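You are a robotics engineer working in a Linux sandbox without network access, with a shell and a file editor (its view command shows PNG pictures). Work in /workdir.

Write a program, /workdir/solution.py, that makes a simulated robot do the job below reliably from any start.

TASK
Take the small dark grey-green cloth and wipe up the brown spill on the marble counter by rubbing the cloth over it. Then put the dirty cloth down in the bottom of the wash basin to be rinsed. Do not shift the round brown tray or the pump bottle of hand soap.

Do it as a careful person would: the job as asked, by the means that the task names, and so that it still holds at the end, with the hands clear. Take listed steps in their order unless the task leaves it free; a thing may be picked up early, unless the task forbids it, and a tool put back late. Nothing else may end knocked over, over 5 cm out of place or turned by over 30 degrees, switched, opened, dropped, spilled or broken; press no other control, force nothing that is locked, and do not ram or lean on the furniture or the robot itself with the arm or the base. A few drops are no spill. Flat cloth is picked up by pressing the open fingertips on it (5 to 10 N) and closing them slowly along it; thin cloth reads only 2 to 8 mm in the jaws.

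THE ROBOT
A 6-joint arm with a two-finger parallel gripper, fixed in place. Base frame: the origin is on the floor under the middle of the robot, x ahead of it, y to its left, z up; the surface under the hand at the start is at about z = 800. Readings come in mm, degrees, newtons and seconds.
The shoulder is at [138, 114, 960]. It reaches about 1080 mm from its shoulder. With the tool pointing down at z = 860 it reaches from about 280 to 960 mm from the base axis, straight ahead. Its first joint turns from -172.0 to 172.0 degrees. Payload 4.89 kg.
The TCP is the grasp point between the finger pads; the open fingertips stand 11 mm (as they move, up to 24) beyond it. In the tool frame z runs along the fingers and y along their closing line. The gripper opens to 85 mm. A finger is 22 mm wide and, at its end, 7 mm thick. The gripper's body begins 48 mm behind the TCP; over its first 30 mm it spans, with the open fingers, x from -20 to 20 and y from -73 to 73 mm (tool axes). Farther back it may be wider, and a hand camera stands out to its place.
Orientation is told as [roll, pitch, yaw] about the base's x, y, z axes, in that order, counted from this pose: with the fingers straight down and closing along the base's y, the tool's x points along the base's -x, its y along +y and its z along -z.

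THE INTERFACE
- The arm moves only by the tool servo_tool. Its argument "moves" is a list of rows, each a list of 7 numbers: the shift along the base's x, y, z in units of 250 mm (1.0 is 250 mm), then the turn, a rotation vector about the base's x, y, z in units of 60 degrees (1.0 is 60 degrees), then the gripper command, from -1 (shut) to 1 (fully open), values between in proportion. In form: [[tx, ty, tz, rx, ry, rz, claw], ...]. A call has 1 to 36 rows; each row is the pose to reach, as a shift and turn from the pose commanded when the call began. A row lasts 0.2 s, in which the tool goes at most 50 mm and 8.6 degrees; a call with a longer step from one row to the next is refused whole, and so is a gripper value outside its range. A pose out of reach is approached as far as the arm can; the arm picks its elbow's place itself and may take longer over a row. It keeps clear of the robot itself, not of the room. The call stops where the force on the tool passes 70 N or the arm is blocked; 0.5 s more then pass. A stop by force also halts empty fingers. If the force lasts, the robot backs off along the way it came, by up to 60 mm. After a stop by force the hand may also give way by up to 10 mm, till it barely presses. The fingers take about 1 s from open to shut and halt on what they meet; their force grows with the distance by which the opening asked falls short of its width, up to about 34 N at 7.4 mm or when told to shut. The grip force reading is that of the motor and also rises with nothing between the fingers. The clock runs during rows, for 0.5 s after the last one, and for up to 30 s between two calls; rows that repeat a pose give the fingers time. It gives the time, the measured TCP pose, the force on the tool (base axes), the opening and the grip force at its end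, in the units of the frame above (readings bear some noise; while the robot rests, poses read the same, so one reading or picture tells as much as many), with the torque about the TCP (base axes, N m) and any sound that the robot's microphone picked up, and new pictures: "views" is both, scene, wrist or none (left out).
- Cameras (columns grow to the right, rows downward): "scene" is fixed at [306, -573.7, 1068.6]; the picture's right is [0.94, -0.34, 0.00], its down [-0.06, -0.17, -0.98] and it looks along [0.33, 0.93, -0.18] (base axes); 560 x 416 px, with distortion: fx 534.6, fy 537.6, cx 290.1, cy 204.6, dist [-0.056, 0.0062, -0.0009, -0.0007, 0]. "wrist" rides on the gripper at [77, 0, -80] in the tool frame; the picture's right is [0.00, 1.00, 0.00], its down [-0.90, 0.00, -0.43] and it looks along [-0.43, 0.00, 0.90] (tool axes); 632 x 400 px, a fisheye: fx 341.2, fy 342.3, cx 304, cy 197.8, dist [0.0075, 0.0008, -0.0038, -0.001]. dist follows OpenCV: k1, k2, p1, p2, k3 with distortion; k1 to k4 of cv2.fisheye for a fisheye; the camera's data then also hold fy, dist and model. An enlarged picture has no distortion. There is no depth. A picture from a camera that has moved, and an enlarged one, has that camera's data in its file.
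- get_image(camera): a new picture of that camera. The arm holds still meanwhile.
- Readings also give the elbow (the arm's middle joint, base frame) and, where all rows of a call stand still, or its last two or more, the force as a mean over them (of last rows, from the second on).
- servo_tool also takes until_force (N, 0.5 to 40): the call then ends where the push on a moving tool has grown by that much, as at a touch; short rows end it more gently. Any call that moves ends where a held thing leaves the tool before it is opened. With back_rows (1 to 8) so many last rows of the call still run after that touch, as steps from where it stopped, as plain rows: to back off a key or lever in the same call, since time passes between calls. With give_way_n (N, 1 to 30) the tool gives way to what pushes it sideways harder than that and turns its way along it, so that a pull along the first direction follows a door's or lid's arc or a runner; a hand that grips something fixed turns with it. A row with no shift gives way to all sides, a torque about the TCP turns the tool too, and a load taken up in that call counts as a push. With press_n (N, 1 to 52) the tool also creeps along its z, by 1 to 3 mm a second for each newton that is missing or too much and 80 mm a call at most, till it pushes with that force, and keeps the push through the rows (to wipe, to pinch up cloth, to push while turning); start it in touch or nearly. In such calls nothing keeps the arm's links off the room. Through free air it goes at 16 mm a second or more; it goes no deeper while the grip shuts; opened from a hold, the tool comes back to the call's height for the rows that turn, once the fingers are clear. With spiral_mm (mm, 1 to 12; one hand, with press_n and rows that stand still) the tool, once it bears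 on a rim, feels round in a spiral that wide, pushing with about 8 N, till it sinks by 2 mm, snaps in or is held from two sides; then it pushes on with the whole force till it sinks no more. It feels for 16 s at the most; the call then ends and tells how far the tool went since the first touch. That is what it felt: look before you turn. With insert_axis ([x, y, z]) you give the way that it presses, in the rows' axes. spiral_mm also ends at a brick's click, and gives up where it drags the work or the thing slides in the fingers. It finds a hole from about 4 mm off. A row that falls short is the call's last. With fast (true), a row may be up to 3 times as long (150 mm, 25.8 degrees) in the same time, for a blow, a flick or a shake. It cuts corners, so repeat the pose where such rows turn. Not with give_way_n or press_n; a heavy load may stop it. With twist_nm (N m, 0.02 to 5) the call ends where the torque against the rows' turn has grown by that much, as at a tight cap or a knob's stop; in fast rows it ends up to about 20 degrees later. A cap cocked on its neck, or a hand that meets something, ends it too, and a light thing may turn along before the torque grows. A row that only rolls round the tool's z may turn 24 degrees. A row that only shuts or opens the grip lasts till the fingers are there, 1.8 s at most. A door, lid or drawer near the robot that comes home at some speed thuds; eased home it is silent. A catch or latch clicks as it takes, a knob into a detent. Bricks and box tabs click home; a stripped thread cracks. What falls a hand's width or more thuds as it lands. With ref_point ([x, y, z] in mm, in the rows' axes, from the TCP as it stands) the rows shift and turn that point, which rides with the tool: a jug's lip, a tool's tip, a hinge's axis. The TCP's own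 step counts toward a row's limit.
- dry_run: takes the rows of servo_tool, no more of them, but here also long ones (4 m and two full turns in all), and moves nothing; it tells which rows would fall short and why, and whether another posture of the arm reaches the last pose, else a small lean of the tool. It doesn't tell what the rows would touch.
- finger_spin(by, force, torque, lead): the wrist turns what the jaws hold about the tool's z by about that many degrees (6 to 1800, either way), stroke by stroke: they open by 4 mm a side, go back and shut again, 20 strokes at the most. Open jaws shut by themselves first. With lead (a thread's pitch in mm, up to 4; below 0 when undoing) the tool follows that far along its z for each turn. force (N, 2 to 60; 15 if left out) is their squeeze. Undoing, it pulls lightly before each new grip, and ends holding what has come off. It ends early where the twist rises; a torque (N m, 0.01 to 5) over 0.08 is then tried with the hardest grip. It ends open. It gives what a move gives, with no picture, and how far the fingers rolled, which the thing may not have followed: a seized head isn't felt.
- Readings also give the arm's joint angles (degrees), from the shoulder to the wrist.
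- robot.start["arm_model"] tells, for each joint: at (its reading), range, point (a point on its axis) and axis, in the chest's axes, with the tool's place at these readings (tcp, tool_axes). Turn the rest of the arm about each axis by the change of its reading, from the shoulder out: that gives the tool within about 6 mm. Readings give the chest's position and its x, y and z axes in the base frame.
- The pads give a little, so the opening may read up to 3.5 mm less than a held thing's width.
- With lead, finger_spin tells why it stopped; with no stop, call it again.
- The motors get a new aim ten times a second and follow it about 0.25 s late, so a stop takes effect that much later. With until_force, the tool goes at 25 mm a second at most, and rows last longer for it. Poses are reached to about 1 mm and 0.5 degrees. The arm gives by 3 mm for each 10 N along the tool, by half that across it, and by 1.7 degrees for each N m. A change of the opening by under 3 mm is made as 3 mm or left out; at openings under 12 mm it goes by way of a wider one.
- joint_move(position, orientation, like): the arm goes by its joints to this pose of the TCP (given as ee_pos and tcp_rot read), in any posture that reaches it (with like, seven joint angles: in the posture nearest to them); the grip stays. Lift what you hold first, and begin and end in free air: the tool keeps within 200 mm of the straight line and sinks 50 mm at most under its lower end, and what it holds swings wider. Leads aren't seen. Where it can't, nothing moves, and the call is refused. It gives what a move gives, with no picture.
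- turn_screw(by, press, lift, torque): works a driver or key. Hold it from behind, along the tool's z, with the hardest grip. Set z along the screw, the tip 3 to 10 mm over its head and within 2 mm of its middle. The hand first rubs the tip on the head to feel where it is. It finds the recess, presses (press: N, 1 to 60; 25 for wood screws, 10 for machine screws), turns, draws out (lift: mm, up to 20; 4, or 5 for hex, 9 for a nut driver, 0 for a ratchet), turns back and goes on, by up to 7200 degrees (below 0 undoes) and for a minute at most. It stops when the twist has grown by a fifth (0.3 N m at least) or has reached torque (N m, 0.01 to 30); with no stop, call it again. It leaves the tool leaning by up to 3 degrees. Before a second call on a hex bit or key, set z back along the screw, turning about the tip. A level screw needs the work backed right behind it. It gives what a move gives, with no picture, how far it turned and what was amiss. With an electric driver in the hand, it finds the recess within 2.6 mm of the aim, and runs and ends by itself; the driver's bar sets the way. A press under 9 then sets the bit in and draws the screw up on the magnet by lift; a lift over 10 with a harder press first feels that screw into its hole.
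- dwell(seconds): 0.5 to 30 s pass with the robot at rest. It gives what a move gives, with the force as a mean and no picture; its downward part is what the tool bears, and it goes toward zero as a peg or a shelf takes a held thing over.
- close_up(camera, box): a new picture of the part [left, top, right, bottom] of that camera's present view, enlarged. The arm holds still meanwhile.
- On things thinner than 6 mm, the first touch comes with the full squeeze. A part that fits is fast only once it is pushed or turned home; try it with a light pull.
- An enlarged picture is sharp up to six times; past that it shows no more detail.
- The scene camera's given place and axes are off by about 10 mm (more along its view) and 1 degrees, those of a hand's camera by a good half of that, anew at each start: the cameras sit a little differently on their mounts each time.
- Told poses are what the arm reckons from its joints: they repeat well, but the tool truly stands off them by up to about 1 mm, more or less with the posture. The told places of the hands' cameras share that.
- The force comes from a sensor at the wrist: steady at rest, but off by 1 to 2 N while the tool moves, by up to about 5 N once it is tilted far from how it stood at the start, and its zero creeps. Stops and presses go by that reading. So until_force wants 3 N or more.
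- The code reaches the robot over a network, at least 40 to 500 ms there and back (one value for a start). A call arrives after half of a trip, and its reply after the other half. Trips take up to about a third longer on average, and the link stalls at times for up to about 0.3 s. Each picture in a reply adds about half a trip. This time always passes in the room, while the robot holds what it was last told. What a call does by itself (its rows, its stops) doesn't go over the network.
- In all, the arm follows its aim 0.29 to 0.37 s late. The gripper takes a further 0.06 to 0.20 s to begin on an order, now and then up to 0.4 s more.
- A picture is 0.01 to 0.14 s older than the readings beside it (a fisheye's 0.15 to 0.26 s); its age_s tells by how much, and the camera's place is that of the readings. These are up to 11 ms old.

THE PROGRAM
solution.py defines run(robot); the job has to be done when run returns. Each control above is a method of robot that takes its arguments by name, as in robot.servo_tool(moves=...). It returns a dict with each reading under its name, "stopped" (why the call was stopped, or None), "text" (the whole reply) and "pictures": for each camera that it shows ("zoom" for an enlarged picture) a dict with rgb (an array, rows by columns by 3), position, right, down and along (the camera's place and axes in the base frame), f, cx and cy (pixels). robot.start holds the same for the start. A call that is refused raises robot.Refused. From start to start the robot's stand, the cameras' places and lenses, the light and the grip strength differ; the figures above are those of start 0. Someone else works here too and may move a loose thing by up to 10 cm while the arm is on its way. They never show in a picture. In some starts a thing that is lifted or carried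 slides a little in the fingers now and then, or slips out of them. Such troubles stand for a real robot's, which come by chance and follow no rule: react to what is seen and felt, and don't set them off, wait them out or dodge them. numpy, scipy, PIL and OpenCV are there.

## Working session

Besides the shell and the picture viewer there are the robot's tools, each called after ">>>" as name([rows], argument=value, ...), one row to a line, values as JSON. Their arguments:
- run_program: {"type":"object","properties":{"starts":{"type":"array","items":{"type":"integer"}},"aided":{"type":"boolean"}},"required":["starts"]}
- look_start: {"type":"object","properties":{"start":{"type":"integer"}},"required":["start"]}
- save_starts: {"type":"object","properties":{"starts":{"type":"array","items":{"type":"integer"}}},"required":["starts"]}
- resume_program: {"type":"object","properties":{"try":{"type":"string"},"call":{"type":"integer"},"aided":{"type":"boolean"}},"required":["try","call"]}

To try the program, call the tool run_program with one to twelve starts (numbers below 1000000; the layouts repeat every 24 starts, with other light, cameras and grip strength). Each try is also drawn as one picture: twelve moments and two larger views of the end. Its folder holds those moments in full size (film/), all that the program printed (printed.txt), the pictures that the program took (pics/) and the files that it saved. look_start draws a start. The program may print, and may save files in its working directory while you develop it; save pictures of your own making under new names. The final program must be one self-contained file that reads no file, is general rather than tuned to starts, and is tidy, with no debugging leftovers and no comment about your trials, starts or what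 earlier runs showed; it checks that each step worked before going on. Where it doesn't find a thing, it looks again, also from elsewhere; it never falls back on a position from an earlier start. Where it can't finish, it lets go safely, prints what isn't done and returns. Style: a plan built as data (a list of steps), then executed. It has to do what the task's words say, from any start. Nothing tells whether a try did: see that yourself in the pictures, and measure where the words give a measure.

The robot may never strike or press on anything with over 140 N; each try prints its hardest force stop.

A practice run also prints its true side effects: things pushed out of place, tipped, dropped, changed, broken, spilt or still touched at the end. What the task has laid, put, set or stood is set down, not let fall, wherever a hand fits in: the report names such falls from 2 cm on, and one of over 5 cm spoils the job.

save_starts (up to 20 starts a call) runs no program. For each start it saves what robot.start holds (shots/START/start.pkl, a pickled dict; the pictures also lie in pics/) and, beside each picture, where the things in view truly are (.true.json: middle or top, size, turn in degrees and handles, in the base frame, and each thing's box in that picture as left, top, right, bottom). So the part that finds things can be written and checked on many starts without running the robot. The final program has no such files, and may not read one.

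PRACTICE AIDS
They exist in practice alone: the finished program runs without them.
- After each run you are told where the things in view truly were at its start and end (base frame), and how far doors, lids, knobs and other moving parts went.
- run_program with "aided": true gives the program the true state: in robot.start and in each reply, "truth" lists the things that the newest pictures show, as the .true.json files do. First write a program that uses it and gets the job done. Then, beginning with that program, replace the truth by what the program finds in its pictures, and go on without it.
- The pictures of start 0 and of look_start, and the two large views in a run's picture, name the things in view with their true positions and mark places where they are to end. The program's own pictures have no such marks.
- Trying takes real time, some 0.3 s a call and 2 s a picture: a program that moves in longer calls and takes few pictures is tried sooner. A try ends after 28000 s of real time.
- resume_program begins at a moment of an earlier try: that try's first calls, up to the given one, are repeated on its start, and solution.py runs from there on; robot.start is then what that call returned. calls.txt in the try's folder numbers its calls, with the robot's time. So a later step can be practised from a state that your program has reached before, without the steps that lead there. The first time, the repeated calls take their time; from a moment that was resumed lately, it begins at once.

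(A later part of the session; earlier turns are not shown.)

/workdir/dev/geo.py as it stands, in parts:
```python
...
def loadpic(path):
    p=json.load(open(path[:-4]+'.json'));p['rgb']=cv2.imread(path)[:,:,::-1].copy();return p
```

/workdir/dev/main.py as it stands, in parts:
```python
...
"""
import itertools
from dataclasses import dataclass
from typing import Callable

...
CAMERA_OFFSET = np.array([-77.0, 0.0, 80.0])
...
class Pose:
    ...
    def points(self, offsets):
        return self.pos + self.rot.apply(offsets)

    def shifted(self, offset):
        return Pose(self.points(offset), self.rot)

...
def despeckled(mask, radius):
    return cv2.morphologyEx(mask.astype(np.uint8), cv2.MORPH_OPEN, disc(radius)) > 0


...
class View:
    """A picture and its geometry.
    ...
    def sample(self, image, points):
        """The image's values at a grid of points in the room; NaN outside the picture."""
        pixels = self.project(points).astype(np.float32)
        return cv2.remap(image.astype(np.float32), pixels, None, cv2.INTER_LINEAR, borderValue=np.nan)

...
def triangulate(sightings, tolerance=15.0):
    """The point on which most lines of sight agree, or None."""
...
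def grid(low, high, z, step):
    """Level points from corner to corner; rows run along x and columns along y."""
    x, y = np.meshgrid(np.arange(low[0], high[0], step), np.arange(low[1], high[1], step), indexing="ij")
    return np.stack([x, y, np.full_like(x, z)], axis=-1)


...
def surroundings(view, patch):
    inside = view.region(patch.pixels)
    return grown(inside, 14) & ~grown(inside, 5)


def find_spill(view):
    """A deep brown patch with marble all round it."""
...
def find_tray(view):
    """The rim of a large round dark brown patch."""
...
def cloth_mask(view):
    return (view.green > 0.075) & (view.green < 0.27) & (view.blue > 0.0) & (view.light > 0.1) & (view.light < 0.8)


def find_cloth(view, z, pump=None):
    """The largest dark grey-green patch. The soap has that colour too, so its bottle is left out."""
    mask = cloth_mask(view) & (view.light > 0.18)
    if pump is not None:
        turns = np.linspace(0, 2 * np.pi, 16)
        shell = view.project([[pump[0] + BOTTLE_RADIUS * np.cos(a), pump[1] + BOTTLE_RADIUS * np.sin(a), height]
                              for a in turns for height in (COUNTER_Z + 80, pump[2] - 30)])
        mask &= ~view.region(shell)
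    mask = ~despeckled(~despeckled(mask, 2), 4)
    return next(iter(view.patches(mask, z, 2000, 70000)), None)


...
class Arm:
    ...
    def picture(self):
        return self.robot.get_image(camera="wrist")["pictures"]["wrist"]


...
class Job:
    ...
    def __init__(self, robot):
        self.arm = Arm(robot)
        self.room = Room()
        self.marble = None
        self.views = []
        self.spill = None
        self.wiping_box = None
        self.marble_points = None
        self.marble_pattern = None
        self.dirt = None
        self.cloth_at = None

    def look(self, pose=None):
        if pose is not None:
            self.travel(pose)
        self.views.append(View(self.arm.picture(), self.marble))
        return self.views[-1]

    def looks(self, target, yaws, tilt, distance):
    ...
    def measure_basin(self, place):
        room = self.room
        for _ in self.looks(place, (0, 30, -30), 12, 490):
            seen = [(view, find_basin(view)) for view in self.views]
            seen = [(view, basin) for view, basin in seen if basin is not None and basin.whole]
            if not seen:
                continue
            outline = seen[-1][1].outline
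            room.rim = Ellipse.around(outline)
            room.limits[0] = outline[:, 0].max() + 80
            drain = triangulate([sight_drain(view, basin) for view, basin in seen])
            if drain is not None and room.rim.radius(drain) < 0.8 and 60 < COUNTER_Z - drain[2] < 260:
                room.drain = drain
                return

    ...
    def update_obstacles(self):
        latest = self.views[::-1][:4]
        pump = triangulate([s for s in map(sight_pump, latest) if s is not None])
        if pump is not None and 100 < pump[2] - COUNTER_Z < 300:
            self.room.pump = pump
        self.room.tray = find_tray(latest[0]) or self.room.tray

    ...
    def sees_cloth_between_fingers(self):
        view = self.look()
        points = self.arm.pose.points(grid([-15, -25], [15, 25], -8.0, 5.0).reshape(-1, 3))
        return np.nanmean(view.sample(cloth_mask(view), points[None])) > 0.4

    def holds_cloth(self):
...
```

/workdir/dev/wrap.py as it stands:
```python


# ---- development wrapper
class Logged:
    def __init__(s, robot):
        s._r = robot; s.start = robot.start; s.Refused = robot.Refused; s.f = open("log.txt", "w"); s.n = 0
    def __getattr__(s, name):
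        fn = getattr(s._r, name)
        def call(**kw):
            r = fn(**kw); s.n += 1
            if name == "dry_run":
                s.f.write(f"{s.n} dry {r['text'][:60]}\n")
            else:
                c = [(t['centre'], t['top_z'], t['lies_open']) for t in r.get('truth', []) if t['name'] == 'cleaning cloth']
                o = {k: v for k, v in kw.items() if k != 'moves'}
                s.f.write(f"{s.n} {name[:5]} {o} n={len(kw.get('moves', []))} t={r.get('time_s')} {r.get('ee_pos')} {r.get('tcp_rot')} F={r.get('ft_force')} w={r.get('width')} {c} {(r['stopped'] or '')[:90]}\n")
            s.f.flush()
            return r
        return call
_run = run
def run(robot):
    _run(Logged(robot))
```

>>> run_program(starts=[40,41,42,43,44,45,46,47], aided=true)

```text
start 40: the program ran to its end; ended at 116 s after 64 calls; force stops 0; side effects: none; picture: runs/011_start40/film.png
truly, at the start (base frame, mm): cleaning cloth middle [770.0, 491.0, 814.0], its own corners [[720.0, 548.0, 816.0], [723.0, 556.0, 821.0], [803.0, 552.0, 806.0], [804.0, 541.0, 805.0]], 18% lying open; wash basin top [770.0, 124.0, 648.0], turned -90.0 degrees; rust remover trigger middle [533.0, -249.0, 1025.0], turned to -0.0 degrees (shut 0.0, open 20.0); tap lever middle [901.0, 302.0, 931.0], turned to -0.0 degrees (shut 0.0, open 25.0); rust remover middle [525.0, -285.0, 935.0], turned -102.0 degrees
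truly, at the end (base frame, mm): cleaning cloth middle [767.0, 121.0, 665.0], its own corners [[717.0, 162.0, 663.0], [728.0, 164.0, 654.0], [780.0, 135.0, 645.0], [761.0, 139.0, 646.0]], 12% lying open; wash basin top [770.0, 124.0, 648.0], turned -90.0 degrees; tap lever middle [901.0, 302.0, 931.0], turned to -0.0 degrees (shut 0.0, open 25.0); pop-up waste middle [832.0, 116.0, 646.0], slid to -0.0 (shut 0.0, open 11.0); round tray middle [830.0, 495.0, 812.0], turned -90.0 degrees; pump collar middle [865.0, 521.0, 883.0], turned -68.0 degrees; soap pump middle [864.0, 522.0, 980.0], slid to -0.0 (shut 0.0, open 12.0); hand soap bottle middle [865.0, 521.0, 871.0], turned -68.0 degrees
truly, parts that move: rust remover trigger turns from 0 (shut) to 20 (open) degrees: -0 at the start, -0 to -0 on the way, -0 at the end; tap lever turns from 0 (shut) to 25 (open) degrees: -0 at the start, -0 to -0 on the way, -0 at the end; soap pump slides from 0 (shut) to 12 (open) mm: -0 at the start, -0 to -0 on the way, -0 at the end; left towel ring turns from 0 (shut) to 90 (open) degrees: 0 at the start, 0 to 0 on the way, 0 at the end; tap temperature swivel turns from -40 (shut) to 40 (open) degrees: 14 at the start, 14 to 14 on the way, 14 at the end; pop-up waste slides from 0 (shut) to 11 (open) mm: -0 at the start, -0 to -0 on the way, -0 at the end
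wipe up the spill: the cloth slipped out of the fingers
Done.

start 41: the program ran to its end; ended at 110 s after 64 calls; force stops 0; side effects: none; picture: runs/011_start41/film.png
truly, at the start (base frame, mm): cleaning cloth middle [770.0, 491.0, 814.0], its own corners [[720.0, 548.0, 816.0], [723.0, 556.0, 821.0], [803.0, 552.0, 806.0], [804.0, 541.0, 805.0]], 18% lying open; wash basin top [770.0, 124.0, 648.0], turned -90.0 degrees; rust remover trigger middle [533.0, -249.0, 1025.0], turned to -0.0 degrees (shut 0.0, open 20.0); rust remover middle [525.0, -285.0, 935.0], turned -102.0 degrees; surface cleaner trigger middle [561.0, -385.0, 1025.0], turned to -0.0 degrees (shut 0.0, open 20.0); sponge middle [670.0, -330.0, 816.0]; surface cleaner middle [550.0, -420.0, 935.0], turned -108.0 degrees
truly, at the end (base frame, mm): cleaning cloth middle [791.0, 114.0, 662.0], its own corners [[745.0, 144.0, 662.0], [757.0, 133.0, 646.0], [782.0, 120.0, 648.0], [757.0, 116.0, 649.0]], 14% lying open; wash basin top [770.0, 124.0, 648.0], turned -90.0 degrees; tap lever middle [901.0, 302.0, 931.0], turned to -0.0 degrees (shut 0.0, open 25.0); tap temperature swivel middle [912.0, 328.0, 923.0], turned to 14.0 degrees (shut -40.0, open 40.0); round tray middle [830.0, 495.0, 812.0], turned -90.0 degrees; pump collar middle [865.0, 521.0, 883.0], turned -68.0 degrees; soap pump middle [864.0, 522.0, 980.0], slid to -0.0 (shut 0.0, open 12.0); rust remover trigger middle [533.0, -249.0, 1025.0], turned to -0.0 degrees (shut 0.0, open 20.0); hand soap bottle middle [865.0, 521.0, 871.0], turned -68.0 degrees
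truly, parts that move: rust remover trigger turns from 0 (shut) to 20 (open) degrees: -0 at the start, -0 to -0 on the way, -0 at the end; surface cleaner trigger turns from 0 (shut) to 20 (open) degrees: -0 at the start, -0 to -0 on the way, -0 at the end; tap lever turns from 0 (shut) to 25 (open) degrees: -0 at the start, -0 to -0 on the way, -0 at the end; tap temperature swivel turns from -40 (shut) to 40 (open) degrees: 14 at the start, 14 to 14 on the way, 14 at the end; soap pump slides from 0 (shut) to 12 (open) mm: -0 at the start, -0 to -0 on the way, -0 at the end; left towel ring turns from 0 (shut) to 90 (open) degrees: 0 at the start, 0 to 0 on the way, 0 at the end; pop-up waste slides from 0 (shut) to 11 (open) mm: -0 at the start, -0 to -0 on the way, -0 at the end
wipe up the spill: the cloth slipped out of the fingers
Done.

start 42: the program ran to its end; ended at 145 s after 71 calls; force stops 0; side effects: none; picture: runs/011_start42/film.png
truly, at the start (base frame, mm): cleaning cloth middle [770.0, 491.0, 814.0], its own corners [[720.0, 548.0, 816.0], [723.0, 556.0, 821.0], [803.0, 552.0, 806.0], [804.0, 541.0, 805.0]], 18% lying open; wash basin top [770.0, 123.0, 648.0], turned -90.0 degrees; rust remover trigger middle [533.0, -249.0, 1025.0], turned to -0.0 degrees (shut 0.0, open 20.0); tap lever middle [901.0, 302.0, 931.0], turned to -0.0 degrees (shut 0.0, open 25.0); rust remover middle [525.0, -285.0, 935.0], turned -102.0 degrees
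truly, at the end (base frame, mm): cleaning cloth middle [781.0, 118.0, 661.0], its own corners [[744.0, 157.0, 656.0], [760.0, 169.0, 648.0], [782.0, 125.0, 644.0], [762.0, 130.0, 655.0]], 16% lying open; wash basin top [770.0, 123.0, 648.0], turned -90.0 degrees; tap lever middle [901.0, 302.0, 931.0], turned to -0.0 degrees (shut 0.0, open 25.0); pop-up waste middle [832.0, 116.0, 646.0], slid to -0.0 (shut 0.0, open 11.0); round tray middle [830.0, 495.0, 812.0], turned -90.0 degrees; pump collar middle [865.0, 520.0, 883.0], turned -68.0 degrees; soap pump middle [864.0, 522.0, 980.0], slid to -0.0 (shut 0.0, open 12.0); hand soap bottle middle [865.0, 520.0, 871.0], turned -68.0 degrees; rust remover trigger middle [533.0, -249.0, 1025.0], turned to -0.0 degrees (shut 0.0, open 20.0)
truly, parts that move: rust remover trigger turns from 0 (shut) to 20 (open) degrees: -0 at the start, -0 to -0 on the way, -0 at the end; tap lever turns from 0 (shut) to 25 (open) degrees: -0 at the start, -0 to -0 on the way, -0 at the end; soap pump slides from 0 (shut) to 12 (open) mm: -0 at the start, -0 to -0 on the way, -0 at the end; left towel ring turns from 0 (shut) to 90 (open) degrees: 0 at the start, 0 to 0 on the way, 0 at the end; tap temperature swivel turns from -40 (shut) to 40 (open) degrees: 14 at the start, 14 to 14 on the way, 14 at the end; pop-up waste slides from 0 (shut) to 11 (open) mm: -0 at the start, -0 to -0 on the way, -0 at the end
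wipe up the spill: the cloth slipped out of the fingers
Done.

start 43: the program ran to its end; ended at 187 s after 123 calls; force stops 0; side effects: none; picture: runs/011_start43/film.png
truly, at the start (base frame, mm): cleaning cloth middle [770.0, 491.0, 814.0], its own corners [[720.0, 548.0, 816.0], [723.0, 556.0, 821.0], [803.0, 552.0, 806.0], [804.0, 541.0, 805.0]], 18% lying open; wash basin top [770.0, 123.0, 648.0], turned -90.0 degrees; left towel ring middle [404.0, 444.0, 657.0], turned to 0.0 degrees (shut 0.0, open 90.0)
truly, at the end (base frame, mm): cleaning cloth middle [770.0, 123.0, 665.0], its own corners [[729.0, 162.0, 680.0], [739.0, 169.0, 667.0], [779.0, 135.0, 645.0], [771.0, 134.0, 654.0]], 13% lying open; wash basin top [770.0, 123.0, 648.0], turned -90.0 degrees; tap lever middle [901.0, 302.0, 931.0], turned to -0.0 degrees (shut 0.0, open 25.0); pop-up waste middle [832.0, 116.0, 646.0], slid to -0.0 (shut 0.0, open 11.0); round tray middle [830.0, 495.0, 812.0], turned -90.0 degrees; pump collar middle [865.0, 520.0, 883.0], turned -68.0 degrees; soap pump middle [864.0, 522.0, 980.0], slid to -0.0 (shut 0.0, open 12.0); hand soap bottle middle [865.0, 520.0, 871.0], turned -68.0 degrees; rust remover trigger middle [533.0, -249.0, 1025.0], turned to -0.0 degrees (shut 0.0, open 20.0)
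truly, parts that move: left towel ring turns from 0 (shut) to 90 (open) degrees: 0 at the start, 0 to 0 on the way, 0 at the end; rust remover trigger turns from 0 (shut) to 20 (open) degrees: -0 at the start, -0 to -0 on the way, -0 at the end; tap lever turns from 0 (shut) to 25 (open) degrees: -0 at the start, -0 to -0 on the way, -0 at the end; soap pump slides from 0 (shut) to 12 (open) mm: -0 at the start, -0 to -0 on the way, -0 at the end; tap temperature swivel turns from -40 (shut) to 40 (open) degrees: 14 at the start, 14 to 14 on the way, 14 at the end; pop-up waste slides from 0 (shut) to 11 (open) mm: -0 at the start, -0 to -0 on the way, -0 at the end
put the cloth down in the basin: the cloth slipped out of the fingers
pick up the cloth: the fingers came down beside the cloth
pick up the cloth: the fingers came down beside the cloth
pick up the cloth: the fingers came down beside the cloth
Done.

start 44: the program ran to its end; ended at 146 s after 75 calls; force stops 0; side effects: none; picture: runs/011_start44/film.png
truly, at the start (base frame, mm): cleaning cloth middle [770.0, 491.0, 814.0], its own corners [[720.0, 548.0, 816.0], [723.0, 556.0, 821.0], [803.0, 552.0, 806.0], [804.0, 541.0, 805.0]], 18% lying open; wash basin top [770.0, 124.0, 648.0], turned -90.0 degrees; rust remover trigger middle [533.0, -249.0, 1025.0], turned to -0.0 degrees (shut 0.0, open 20.0); rust remover middle [525.0, -285.0, 935.0], turned -102.0 degrees; tap lever middle [901.0, 302.0, 931.0], turned to -0.0 degrees (shut 0.0, open 25.0); surface cleaner trigger middle [561.0, -385.0, 1025.0], turned to -0.0 degrees (shut 0.0, open 20.0)
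truly, at the end (base frame, mm): cleaning cloth middle [781.0, 124.0, 665.0], its own corners [[842.0, 170.0, 646.0], [843.0, 159.0, 645.0], [800.0, 116.0, 644.0], [789.0, 105.0, 645.0]], 15% lying open; wash basin top [770.0, 124.0, 648.0], turned -90.0 degrees; tap lever middle [901.0, 302.0, 931.0], turned to -0.0 degrees (shut 0.0, open 25.0); pop-up waste middle [832.0, 116.0, 646.0], slid to -0.0 (shut 0.0, open 11.0); round tray middle [830.0, 495.0, 812.0], turned -90.0 degrees; pump collar middle [865.0, 521.0, 883.0], turned -68.0 degrees; soap pump middle [864.0, 522.0, 980.0], slid to -0.0 (shut 0.0, open 12.0); hand soap bottle middle [865.0, 521.0, 871.0], turned -68.0 degrees; rust remover trigger middle [533.0, -249.0, 1025.0], turned to -0.0 degrees (shut 0.0, open 20.0)
truly, parts that move: rust remover trigger turns from 0 (shut) to 20 (open) degrees: -0 at the start, -0 to -0 on the way, -0 at the end; tap lever turns from 0 (shut) to 25 (open) degrees: -0 at the start, -0 to -0 on the way, -0 at the end; surface cleaner trigger turns from 0 (shut) to 20 (open) degrees: -0 at the start, -0 to -0 on the way, -0 at the end; soap pump slides from 0 (shut) to 12 (open) mm: -0 at the start, -0 to -0 on the way, -0 at the end; left towel ring turns from 0 (shut) to 90 (open) degrees: 0 at the start, 0 to 0 on the way, 0 at the end; tap temperature swivel turns from -40 (shut) to 40 (open) degrees: 14 at the start, 14 to 14 on the way, 14 at the end; pop-up waste slides from 0 (shut) to 11 (open) mm: -0 at the start, -0 to -0 on the way, -0 at the end
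wipe up the spill: the cloth slipped out of the fingers
Done.

start 45: the program ran to its end; ended at 141 s after 65 calls; force stops 0; side effects: none; picture: runs/011_start45/film.png
truly, at the start (base frame, mm): cleaning cloth middle [770.0, 491.0, 814.0], its own corners [[720.0, 548.0, 816.0], [723.0, 556.0, 821.0], [803.0, 552.0, 806.0], [804.0, 541.0, 805.0]], 18% lying open; wash basin top [770.0, 123.0, 648.0], turned -90.0 degrees; tap lever middle [901.0, 302.0, 931.0], turned to -0.0 degrees (shut 0.0, open 25.0); tap temperature swivel middle [912.0, 328.0, 923.0], turned to 14.0 degrees (shut -40.0, open 40.0)
truly, at the end (base frame, mm): cleaning cloth middle [771.0, 120.0, 666.0], its own corners [[722.0, 157.0, 679.0], [731.0, 167.0, 667.0], [784.0, 127.0, 647.0], [770.0, 130.0, 649.0]], 12% lying open; tap lever middle [901.0, 302.0, 931.0], turned to -0.0 degrees (shut 0.0, open 25.0); pop-up waste middle [832.0, 116.0, 646.0], slid to -0.0 (shut 0.0, open 11.0); round tray middle [830.0, 495.0, 812.0], turned -90.0 degrees; soap pump middle [864.0, 522.0, 980.0], slid to -0.0 (shut 0.0, open 12.0); pump collar middle [865.0, 520.0, 883.0], turned -68.0 degrees; hand soap bottle middle [865.0, 520.0, 871.0], turned -68.0 degrees; rust remover trigger middle [533.0, -249.0, 1025.0], turned to -0.0 degrees (shut 0.0, open 20.0)
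truly, parts that move: tap lever turns from 0 (shut) to 25 (open) degrees: -0 at the start, -0 to -0 on the way, -0 at the end; tap temperature swivel turns from -40 (shut) to 40 (open) degrees: 14 at the start, 14 to 14 on the way, 14 at the end; rust remover trigger turns from 0 (shut) to 20 (open) degrees: -0 at the start, -0 to -0 on the way, -0 at the end; soap pump slides from 0 (shut) to 12 (open) mm: -0 at the start, -0 to -0 on the way, -0 at the end; left towel ring turns from 0 (shut) to 90 (open) degrees: 0 at the start, 0 to 0 on the way, 0 at the end; pop-up waste slides from 0 (shut) to 11 (open) mm: -0 at the start, -0 to -0 on the way, -0 at the end
pick up the cloth: the cloth slipped out of the fingers
Done.

start 46: the program ran to its end; ended at 165 s after 120 calls; force stops 0; side effects: none; picture: runs/011_start46/film.png
truly, at the start (base frame, mm): cleaning cloth middle [770.0, 491.0, 814.0], its own corners [[720.0, 548.0, 816.0], [723.0, 556.0, 821.0], [803.0, 552.0, 806.0], [804.0, 541.0, 805.0]], 18% lying open; wash basin top [770.0, 124.0, 648.0], turned -90.0 degrees; rust remover trigger middle [533.0, -249.0, 1025.0], turned to -0.0 degrees (shut 0.0, open 20.0); rust remover middle [525.0, -285.0, 935.0], turned -102.0 degrees; surface cleaner trigger middle [561.0, -385.0, 1025.0], turned to -0.0 degrees (shut 0.0, open 20.0); sponge middle [670.0, -330.0, 816.0]; surface cleaner middle [550.0, -420.0, 935.0], turned -108.0 degrees; nail brush middle [800.0, -340.0, 817.0], turned -75.0 degrees
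truly, at the end (base frame, mm): cleaning cloth middle [771.0, 158.0, 658.0], its own corners [[846.0, 163.0, 656.0], [843.0, 224.0, 661.0], [784.0, 205.0, 665.0], [790.0, 169.0, 663.0]], 21% lying open; wash basin top [770.0, 124.0, 648.0], turned -90.0 degrees; tap lever middle [901.0, 302.0, 931.0], turned to -0.0 degrees (shut 0.0, open 25.0); tap temperature swivel middle [912.0, 328.0, 923.0], turned to 14.0 degrees (shut -40.0, open 40.0); pop-up waste middle [832.0, 116.0, 646.0], slid to -0.0 (shut 0.0, open 11.0); round tray middle [830.0, 495.0, 812.0], turned -90.0 degrees; pump collar middle [865.0, 521.0, 883.0], turned -68.0 degrees; hand soap bottle middle [865.0, 521.0, 871.0], turned -68.0 degrees; soap pump middle [864.0, 522.0, 980.0], slid to -0.0 (shut 0.0, open 12.0); rust remover trigger middle [533.0, -249.0, 1025.0], turned to -0.0 degrees (shut 0.0, open 20.0)
truly, parts that move: rust remover trigger turns from 0 (shut) to 20 (open) degrees: -0 at the start, -0 to -0 on the way, -0 at the end; surface cleaner trigger turns from 0 (shut) to 20 (open) degrees: -0 at the start, -0 to -0 on the way, -0 at the end; tap lever turns from 0 (shut) to 25 (open) degrees: -0 at the start, -0 to -0 on the way, -0 at the end; tap temperature swivel turns from -40 (shut) to 40 (open) degrees: 14 at the start, 14 to 14 on the way, 14 at the end; soap pump slides from 0 (shut) to 12 (open) mm: -0 at the start, -0 to -0 on the way, -0 at the end; left towel ring turns from 0 (shut) to 90 (open) degrees: 0 at the start, 0 to 0 on the way, 0 at the end; pop-up waste slides from 0 (shut) to 11 (open) mm: -0 at the start, -0 to -0 on the way, -0 at the end
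put the cloth down in the basin: the cloth slipped out of the fingers
pick up the cloth: the fingers came down beside the cloth
pick up the cloth: the fingers came down beside the cloth
pick up the cloth: the fingers came down beside the cloth
pick up the cloth: the fingers came down beside the cloth
pick up the cloth: the fingers came down beside the cloth
Not done: put the cloth down in the basin

start 47: the program ran to its end; ended at 112 s after 64 calls; force stops 0; side effects: none; picture: runs/011_start47/film.png
truly, at the start (base frame, mm): cleaning cloth middle [770.0, 491.0, 814.0], its own corners [[720.0, 548.0, 816.0], [723.0, 556.0, 821.0], [803.0, 552.0, 806.0], [804.0, 541.0, 805.0]], 18% lying open; wash basin top [770.0, 123.0, 648.0], turned -90.0 degrees; rust remover trigger middle [533.0, -249.0, 1025.0], turned to -0.0 degrees (shut 0.0, open 20.0); rust remover middle [525.0, -285.0, 935.0], turned -102.0 degrees
truly, at the end (base frame, mm): cleaning cloth middle [766.0, 107.0, 667.0], its own corners [[713.0, 145.0, 671.0], [721.0, 152.0, 659.0], [782.0, 138.0, 645.0], [775.0, 136.0, 645.0]], 12% lying open; wash basin top [770.0, 123.0, 648.0], turned -90.0 degrees; tap lever middle [901.0, 302.0, 931.0], turned to -0.0 degrees (shut 0.0, open 25.0); pop-up waste middle [832.0, 116.0, 646.0], slid to -0.0 (shut 0.0, open 11.0); round tray middle [781.0, 468.0, 812.0], turned -96.0 degrees; pump collar middle [822.0, 491.0, 883.0], turned -75.0 degrees; hand soap bottle middle [822.0, 491.0, 871.0], turned -75.0 degrees; rust remover trigger middle [533.0, -249.0, 1025.0], turned to -0.0 degrees (shut 0.0, open 20.0)
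truly, parts that move: rust remover trigger turns from 0 (shut) to 20 (open) degrees: -0 at the start, -0 to -0 on the way, -0 at the end; tap lever turns from 0 (shut) to 25 (open) degrees: -0 at the start, -0 to -0 on the way, -0 at the end; soap pump slides from 0 (shut) to 12 (open) mm: -0 at the start, -0 to -0 on the way, -0 at the end; left towel ring turns from 0 (shut) to 90 (open) degrees: 0 at the start, 0 to 0 on the way, 0 at the end; tap temperature swivel turns from -40 (shut) to 40 (open) degrees: 14 at the start, 14 to 14 on the way, 14 at the end; pop-up waste slides from 0 (shut) to 11 (open) mm: -0 at the start, -0 to -0 on the way, -0 at the end
pick up the cloth: not done yet
Done.
```

```bash
cd /workdir && for s in 43 46; do grep -v "dry\|get_i" runs/011_start$s/log.txt | awk '$1>40' | grep -B1 "until\|press" | grep -v '^--' | sed 's/servo //' | cut -c1-150; echo; done; python3 - <<'E'
import glob,cv2,numpy as np
ims=[]
for s in (43,46):
    fs=sorted(glob.glob(f'runs/011_start{s}/pics/*wrist.png'))
    for f in fs[10:18]:
        im=(255*(cv2.imread(f)/255.)**.75).astype(np.uint8);im=cv2.resize(im,None,fx=.7,fy=.7,interpolation=cv2.INTER_AREA);cv2.putText(im,f'{s} '+f[-13:-4],(5,18),0,0.6,(0,255,255),2);ims.append(im)
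cv2.imwrite('dev/a.png',np.vstack([np.hstack(ims[i:i+4]) for i in range(0,16,4)]))
E
```

```text
59 {} n=13 t=98.6 [736.6, 149.9, 702.2] [0.3, -15.0, -17.0] F=[-0.8, -0.3, -0.7] w=84.8 [([757.0, 135.0, 664.0], 703.0, 0.16)] 
60 {'until_force': 5.0} n=23 t=101.2 [746.5, 147.3, 669.3] [0.1, -15.0, -16.9] F=[0.3, 0.7, 1.1] w=85.1 [([760.0, 133.0, 661.0], 689.0, 0.15)] stopped
80 {} n=8 t=124.8 [742.9, 147.3, 700.3] [0.4, -14.6, -0.4] F=[-0.8, -0.1, -0.9] w=84.8 [([759.0, 133.0, 662.0], 696.0, 0.16)] 
81 {'until_force': 5.0} n=23 t=127.3 [752.6, 147.6, 668.4] [0.1, -14.7, -0.3] F=[0.2, 0.2, 1.9] w=85.1 [([762.0, 133.0, 660.0], 688.0, 0.15)] stopped 
95 {} n=2 t=141.1 [747.7, 149.7, 701.4] [-0.2, -14.9, -5.5] F=[-1.0, -0.3, -0.4] w=84.8 [([761.0, 133.0, 662.0], 695.0, 0.15)] 
96 {'until_force': 5.0} n=22 t=143.6 [757.3, 148.6, 668.8] [-0.4, -15.0, -5.4] F=[-0.1, 0.5, 0.9] w=85.1 [([764.0, 132.0, 660.0], 687.0, 0.15)] stoppe
110 {} n=3 t=157.6 [754.2, 137.0, 701.6] [0.0, -15.1, 7.5] F=[-0.6, 0.2, -0.4] w=84.8 [([764.0, 132.0, 662.0], 692.0, 0.15)] 
111 {'until_force': 5.0} n=23 t=160.3 [765.3, 138.9, 664.1] [-0.2, -15.2, 7.6] F=[0.5, 0.6, 1.9] w=85.1 [([765.0, 132.0, 661.0], 691.0, 0.15)] stopped
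113 {'press_n': 7.0} n=16 t=166.4 [763.5, 136.8, 675.9] [-0.4, -15.6, 7.9] F=[1.3, -1.0, 7.5] w=18.0 [([767.0, 137.0, 667.0], 707.0, 0.08)] 
116 {} n=7 t=173.1 [771.9, 124.7, 754.0] [-0.1, -0.4, 0.3] F=[-0.1, 0.1, 0.2] w=18.0 [([772.0, 124.0, 744.0], 788.0, 0.08)] 
117 {'until_force': 4} n=36 t=177.4 [773.1, 124.7, 676.4] [-0.2, -0.1, 0.0] F=[1.0, 0.1, 2.0] w=18.0 [([774.0, 124.0, 667.0], 710.0, 0.08)] stopped in

53 {} n=3 t=90.0 [746.7, 157.6, 709.0] [-0.3, -15.2, 15.3] F=[0.6, -0.5, 0.3] w=85.3 [([759.0, 160.0, 661.0], 691.0, 0.21)] 
54 {'until_force': 5.0} n=23 t=92.9 [758.5, 160.3, 669.9] [-0.2, -15.2, 15.2] F=[0.9, -1.5, 1.2] w=85.5 [([763.0, 159.0, 659.0], 686.0, 0.21)] stopped
68 {} n=4 t=106.8 [755.3, 157.9, 701.2] [-0.3, -15.0, 25.4] F=[0.9, -0.6, -0.1] w=85.3 [([762.0, 160.0, 660.0], 685.0, 0.21)] 
69 {'until_force': 5.0} n=23 t=109.4 [764.6, 161.9, 668.9] [-0.2, -15.0, 25.8] F=[1.2, -1.1, 1.0] w=85.5 [([766.0, 159.0, 659.0], 685.0, 0.2)] stopped
83 {} n=2 t=122.8 [757.3, 161.3, 700.9] [0.2, -15.2, 15.7] F=[0.3, -0.9, -0.4] w=85.3 [([765.0, 159.0, 659.0], 684.0, 0.21)] 
84 {'until_force': 5.0} n=23 t=125.3 [766.3, 163.8, 669.3] [0.4, -15.3, 15.6] F=[1.2, -1.8, 1.6] w=85.3 [([768.0, 158.0, 658.0], 685.0, 0.21)] stopped
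98 {} n=2 t=139.2 [760.2, 159.5, 703.6] [0.0, -14.7, 12.9] F=[0.2, -0.8, 0.2] w=85.3 [([767.0, 158.0, 659.0], 683.0, 0.21)] 
99 {'until_force': 5.0} n=22 t=141.8 [768.9, 161.4, 668.1] [0.1, -14.8, 12.9] F=[1.2, -1.7, 1.0] w=85.5 [([770.0, 157.0, 658.0], 685.0, 0.21)] stopped
116 {} n=3 t=158.0 [757.6, 162.7, 703.5] [0.1, -14.8, 13.6] F=[1.0, -0.7, 0.6] w=85.3 [([769.0, 158.0, 659.0], 683.0, 0.21)] 
117 {'until_force': 5.0} n=22 t=160.6 [767.8, 164.9, 668.5] [0.3, -14.8, 13.6] F=[0.9, -1.9, 1.2] w=85.3 [([772.0, 157.0, 658.0], 684.0, 0.21)] stoppe
```

View /workdir/dev/a.png

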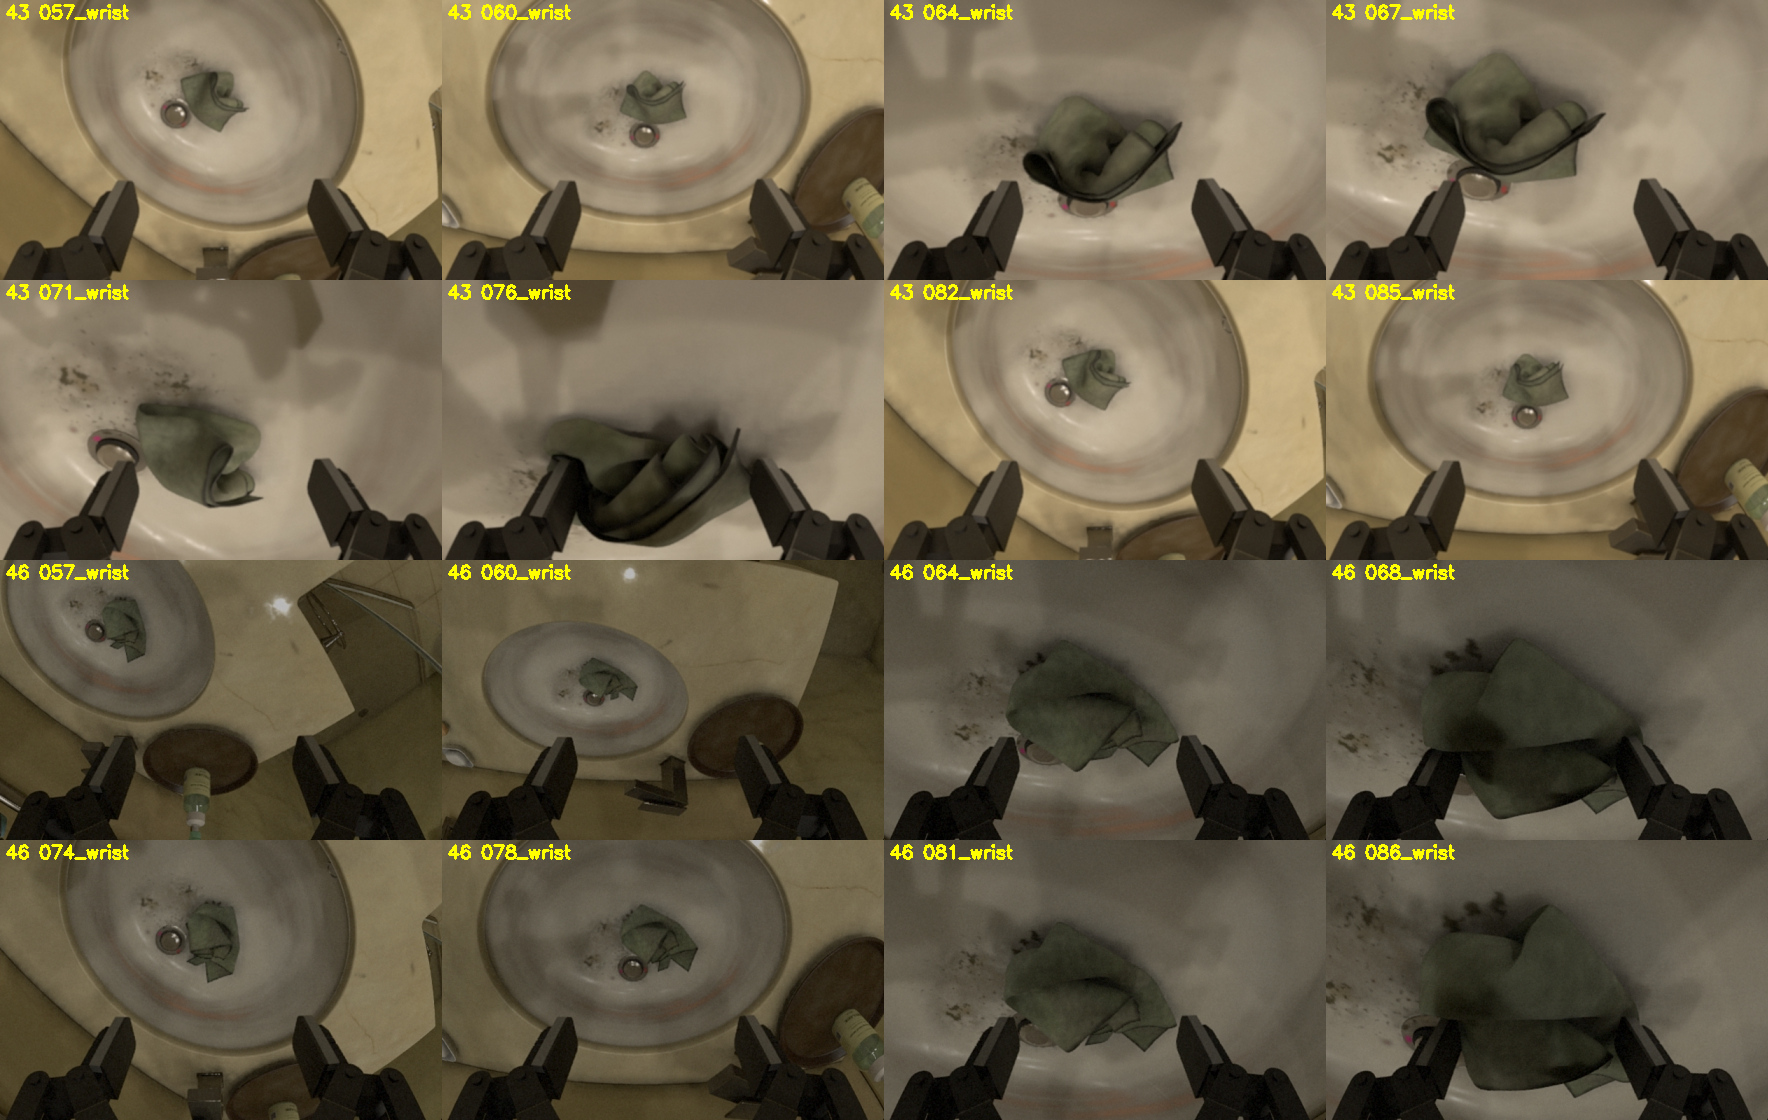

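```bash
cd /workdir && cat > dev/t6.py <<'E'
import sys;sys.path.insert(0,'dev')
from geo import loadpic
from main import *
import glob
np.set_printoptions(precision=2,suppress=True)
def marble(d):
    v=View(loadpic(d+'003_wrist.png')); sp=find_spill(v); return np.median(v.rgb[surroundings(v,sp)],axis=0)
L=[(43,76,(200,240,420,340)),(43,64,(230,160,380,270)),(43,57,(275,115,330,170)),(46,68,(170,170,400,330)),(46,64,(210,150,360,260)),(46,74,(280,110,330,170))]
ims=[]
for s,i,(a,b,c,e) in L:
    d=f'runs/011_start{s}/pics/';v=View(loadpic(d+f'{i:03d}_wrist.png'),marble(d))
    print(s,i,*[np.percentile(x[b:e,a:c],[5,25,50,75,95]) for x in (v.light,v.green,v.blue)])
    ims.append(v)
for s in (42,44):
    d=f'runs/011_start{s}/pics/';fs=sorted(glob.glob(d+'*wrist.png'));m=marble(d)
    k=-7 if s==42 else -7
    ims+= [View(loadpic(f),m) for f in fs[k:k+3]]
out=[]
for v in ims:
    im=(255*(np.clip(v.rgb,0,255)/255)**.6).astype(np.uint8)[:,:,::-1].copy(); mk=cloth_mask(v)&(v.light>.18); im[mk]=im[mk]*.6+np.array([0,0,100]); out.append(cv2.resize(im,None,fx=.7,fy=.7))
cv2.imwrite('dev/a.png',np.vstack([np.hstack(out[i:i+3]) for i in range(0,12,3)]))
E
python3 dev/t6.py
```

```text
43 76 [0.04 0.1  0.18 0.28 0.37] [-0.04  0.02  0.05  0.08  0.12] [-0.33 -0.18 -0.03  0.1   0.19]
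43 64 [0.08 0.2  0.32 0.41 0.53] [0.01 0.05 0.08 0.1  0.13] [-0.16  0.    0.09  0.13  0.21]
43 57 [0.27 0.36 0.43 0.5  0.57] [0.07 0.09 0.11 0.12 0.13] [0.08 0.13 0.16 0.18 0.2 ]
46 68 [0.08 0.18 0.27 0.39 0.45] [-0.    0.08  0.13  0.15  0.17] [-0.33 -0.05  0.07  0.18  0.22]
46 64 [0.17 0.29 0.34 0.42 0.51] [0.06 0.1  0.13 0.15 0.17] [-0.03  0.06  0.11  0.15  0.2 ]
46 74 [0.21 0.37 0.46 0.51 0.62] [0.08 0.1  0.12 0.15 0.17] [-0.01  0.1   0.14  0.16  0.2 ]
```

View /workdir/dev/a.png

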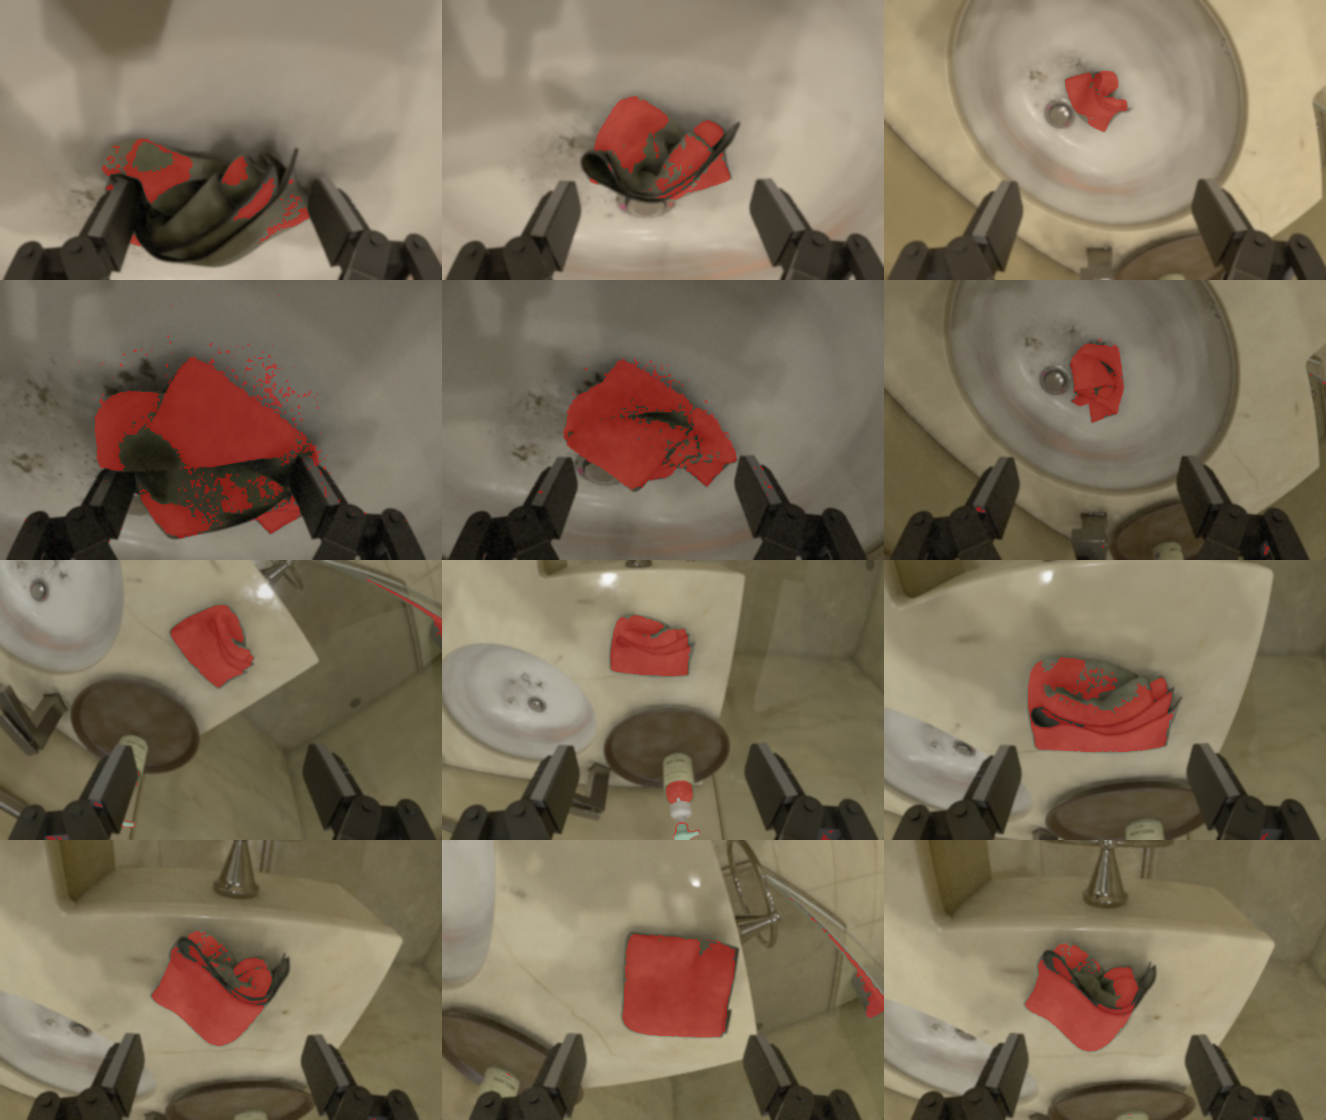

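```bash
cd /workdir && python3 - <<'E'
s=open('dev/main.py').read()
def rep(a,b):
    global s
    assert s.count(a)==1,(s.count(a),a)
    s=s.replace(a,b)
rep('''    return (view.green > 0.075) & (view.green < 0.27) & (view.blue > 0.0) & (view.light > 0.1) & (view.light < 0.8)
''','''    return (view.green > 0.075) & (view.green < 0.27) & (view.blue > 0.0) & (view.light > 0.18) & (view.light < 0.8)
''')
rep("    mask = cloth_mask(view) & (view.light > 0.18)\n","    mask = cloth_mask(view)\n")
rep("    mask = ~despeckled(~despeckled(mask, 2), 4)\n","    mask = ~despeckled(~despeckled(mask, 2), 10)     # bridge dark folds and stains\n")
rep('''        return np.nanmean(view.sample(cloth_mask(view), points[None])) > 0.4
''','''        shaded_cloth = (view.light < 0.42) & (view.green > -0.01)
        return np.nanmean(view.sample(cloth_mask(view) | shaded_cloth, points[None])) > 0.4
''')
rep("        self.views = []\n","        self.views = deque(maxlen=4)    # the latest first\n")
rep('''        self.views.append(View(self.arm.picture(), self.marble))
        return self.views[-1]
''','''        self.views.appendleft(View(self.arm.picture(), self.marble))
        return self.views[0]
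''')
rep("outline = seen[-1][1].outline","outline = seen[0][1].outline")
rep('''        latest = self.views[::-1][:4]
        pump = triangulate([s for s in map(sight_pump, latest) if s is not None])''','''        pump = triangulate([s for s in map(sight_pump, self.views) if s is not None])''')
rep("find_tray(latest[0])","find_tray(self.views[0])")
rep("import itertools\n","import itertools\nfrom collections import deque\n")
open('dev/main.py','w').write(s)
E
python3 dev/t5.py | cut -c1-110; cat > dev/t7.py <<'E'
import sys;sys.path.insert(0,'dev')
from geo import loadpic
from main import *
import glob
# between-finger score on every close picture, and the same score for the bare tray / marble
for d in sorted(glob.glob('runs/01[01]_start*')):
    fs=sorted(glob.glob(d+'/pics/*wrist.png'))[1:]
    P=[loadpic(f) for f in fs]
    v=View(P[0]); sp=find_spill(v); m=np.median(v.rgb[surroundings(v,sp)],axis=0); out=[]
    for p in P:
        A=np.array([p['right'],p['down'],p['along']]); a=np.radians(25.4)
        H=np.array([[0,1,0],[np.cos(a),0,np.sin(a)],[np.sin(a),0,-np.cos(a)]])
        pose=Pose(np.array(p['position']),Rotation.from_matrix(A.T@H)).shifted(-CAMERA_OFFSET)
        z=pose.pos[2]
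        if z<690 or 800<z<850:
            v=View(p,m); mk=cloth_mask(v)|((v.light<.42)&(v.green>-.01))
            pts=pose.points(grid([-15,-25],[15,25],-8.,5.).reshape(-1,3))
            out.append('%.2f(%.2f)'%(np.nanmean(v.sample(mk,pts[None])),mk[120:170,230:380].mean()))
    print(d[5:],*out)
E
python3 dev/t7.py; cat dev/main.py dev/wrap.py dev/fault.py > solution.py
```

```text
_start1 [760. 426.] [767. 431.] [763. 437.] [762. 438.] [767. 440.] [768. 439.]
start16 [769. 492.] [765. 489.] [774. 497.] [767. 494.] [772. 496.] [775. 496.]
start18 [774. 478.] [778. 495.] [773. 490.] [778. 492.] [777. 493.] [777. 492.]
_start2 [764. 484.] [767. 489.] [767. 494.] [767. 494.] [769. 495.] [769. 494.]
start20 [759. 468.] [773. 478.] [761. 482.] [765. 482.] [763. 482.] [763. 481.]
start23 [767. 483.] [775. 483.] [775. 487.] [769. 484.] [776. 485.] [777. 485.]
_start3 [826. 490.] [823. 492.] [826. 491.] [823. 491.] [824. 491.] [824. 490.]
_start4 [775. 444.] [770. 444.] [781. 446.] [771. 446.] [779. 446.] [781. 446.]
_start5 [772. 495.] [766. 498.] [768. 499.] [773. 501.] [770. 499.] [771. 499.]
_start6 [805. 489.] [815. 485.] [812. 493.] [814. 491.] [815. 492.] [814. 491.]
_start7 [764. 423.] [778. 435.] [766. 435.] [773. 435.] [772. 436.] [771. 435.]
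_start9 [824. 485.] [826. 498.] [819. 494.] [830. 496.] [824. 494.] [823. 493.]
start30 [806. 488.] [815. 481.] [807. 491.] [813. 488.] [813. 494.] [812. 490.] [815. 486.] [811. 486.] [810. 
start31 [776. 447.] [773. 450.] [773. 451.] [772. 448.] [775. 441.] [776. 448.] [774. 450.] [773. 451.] [772. 
start32 [775. 492.] [774. 493.] [767. 497.] [775. 491.] [774. 496.] [774. 492.] [774. 493.] [766. 496.] [775. 
010_start31 1.00(0.00)
010_start32 1.00(0.00)
010_start34 1.00(0.00)
010_start35 1.00(0.00)
010_start36 1.00(0.00)
010_start37 1.00(0.00)
010_start38 1.00(0.00)
010_start39 1.00(0.00)
011_start40 1.00(0.00) 1.00(0.37)
011_start41 1.00(0.00) 1.00(0.00)
011_start42 1.00(0.00) 0.99(0.01)
011_start43 1.00(0.00) 0.90(0.00) 0.95(0.01) 0.94(0.00) 0.93(0.54)
011_start44 1.00(0.00) 1.00(0.09)
011_start45 0.95(0.00) 0.96(0.35)
011_start46 1.00(0.00) 0.96(0.73) 1.00(0.92) 0.96(0.79) 0.94(0.75) 0.96(0.72)
011_start47 1.00(0.00) 0.98(0.41)
```

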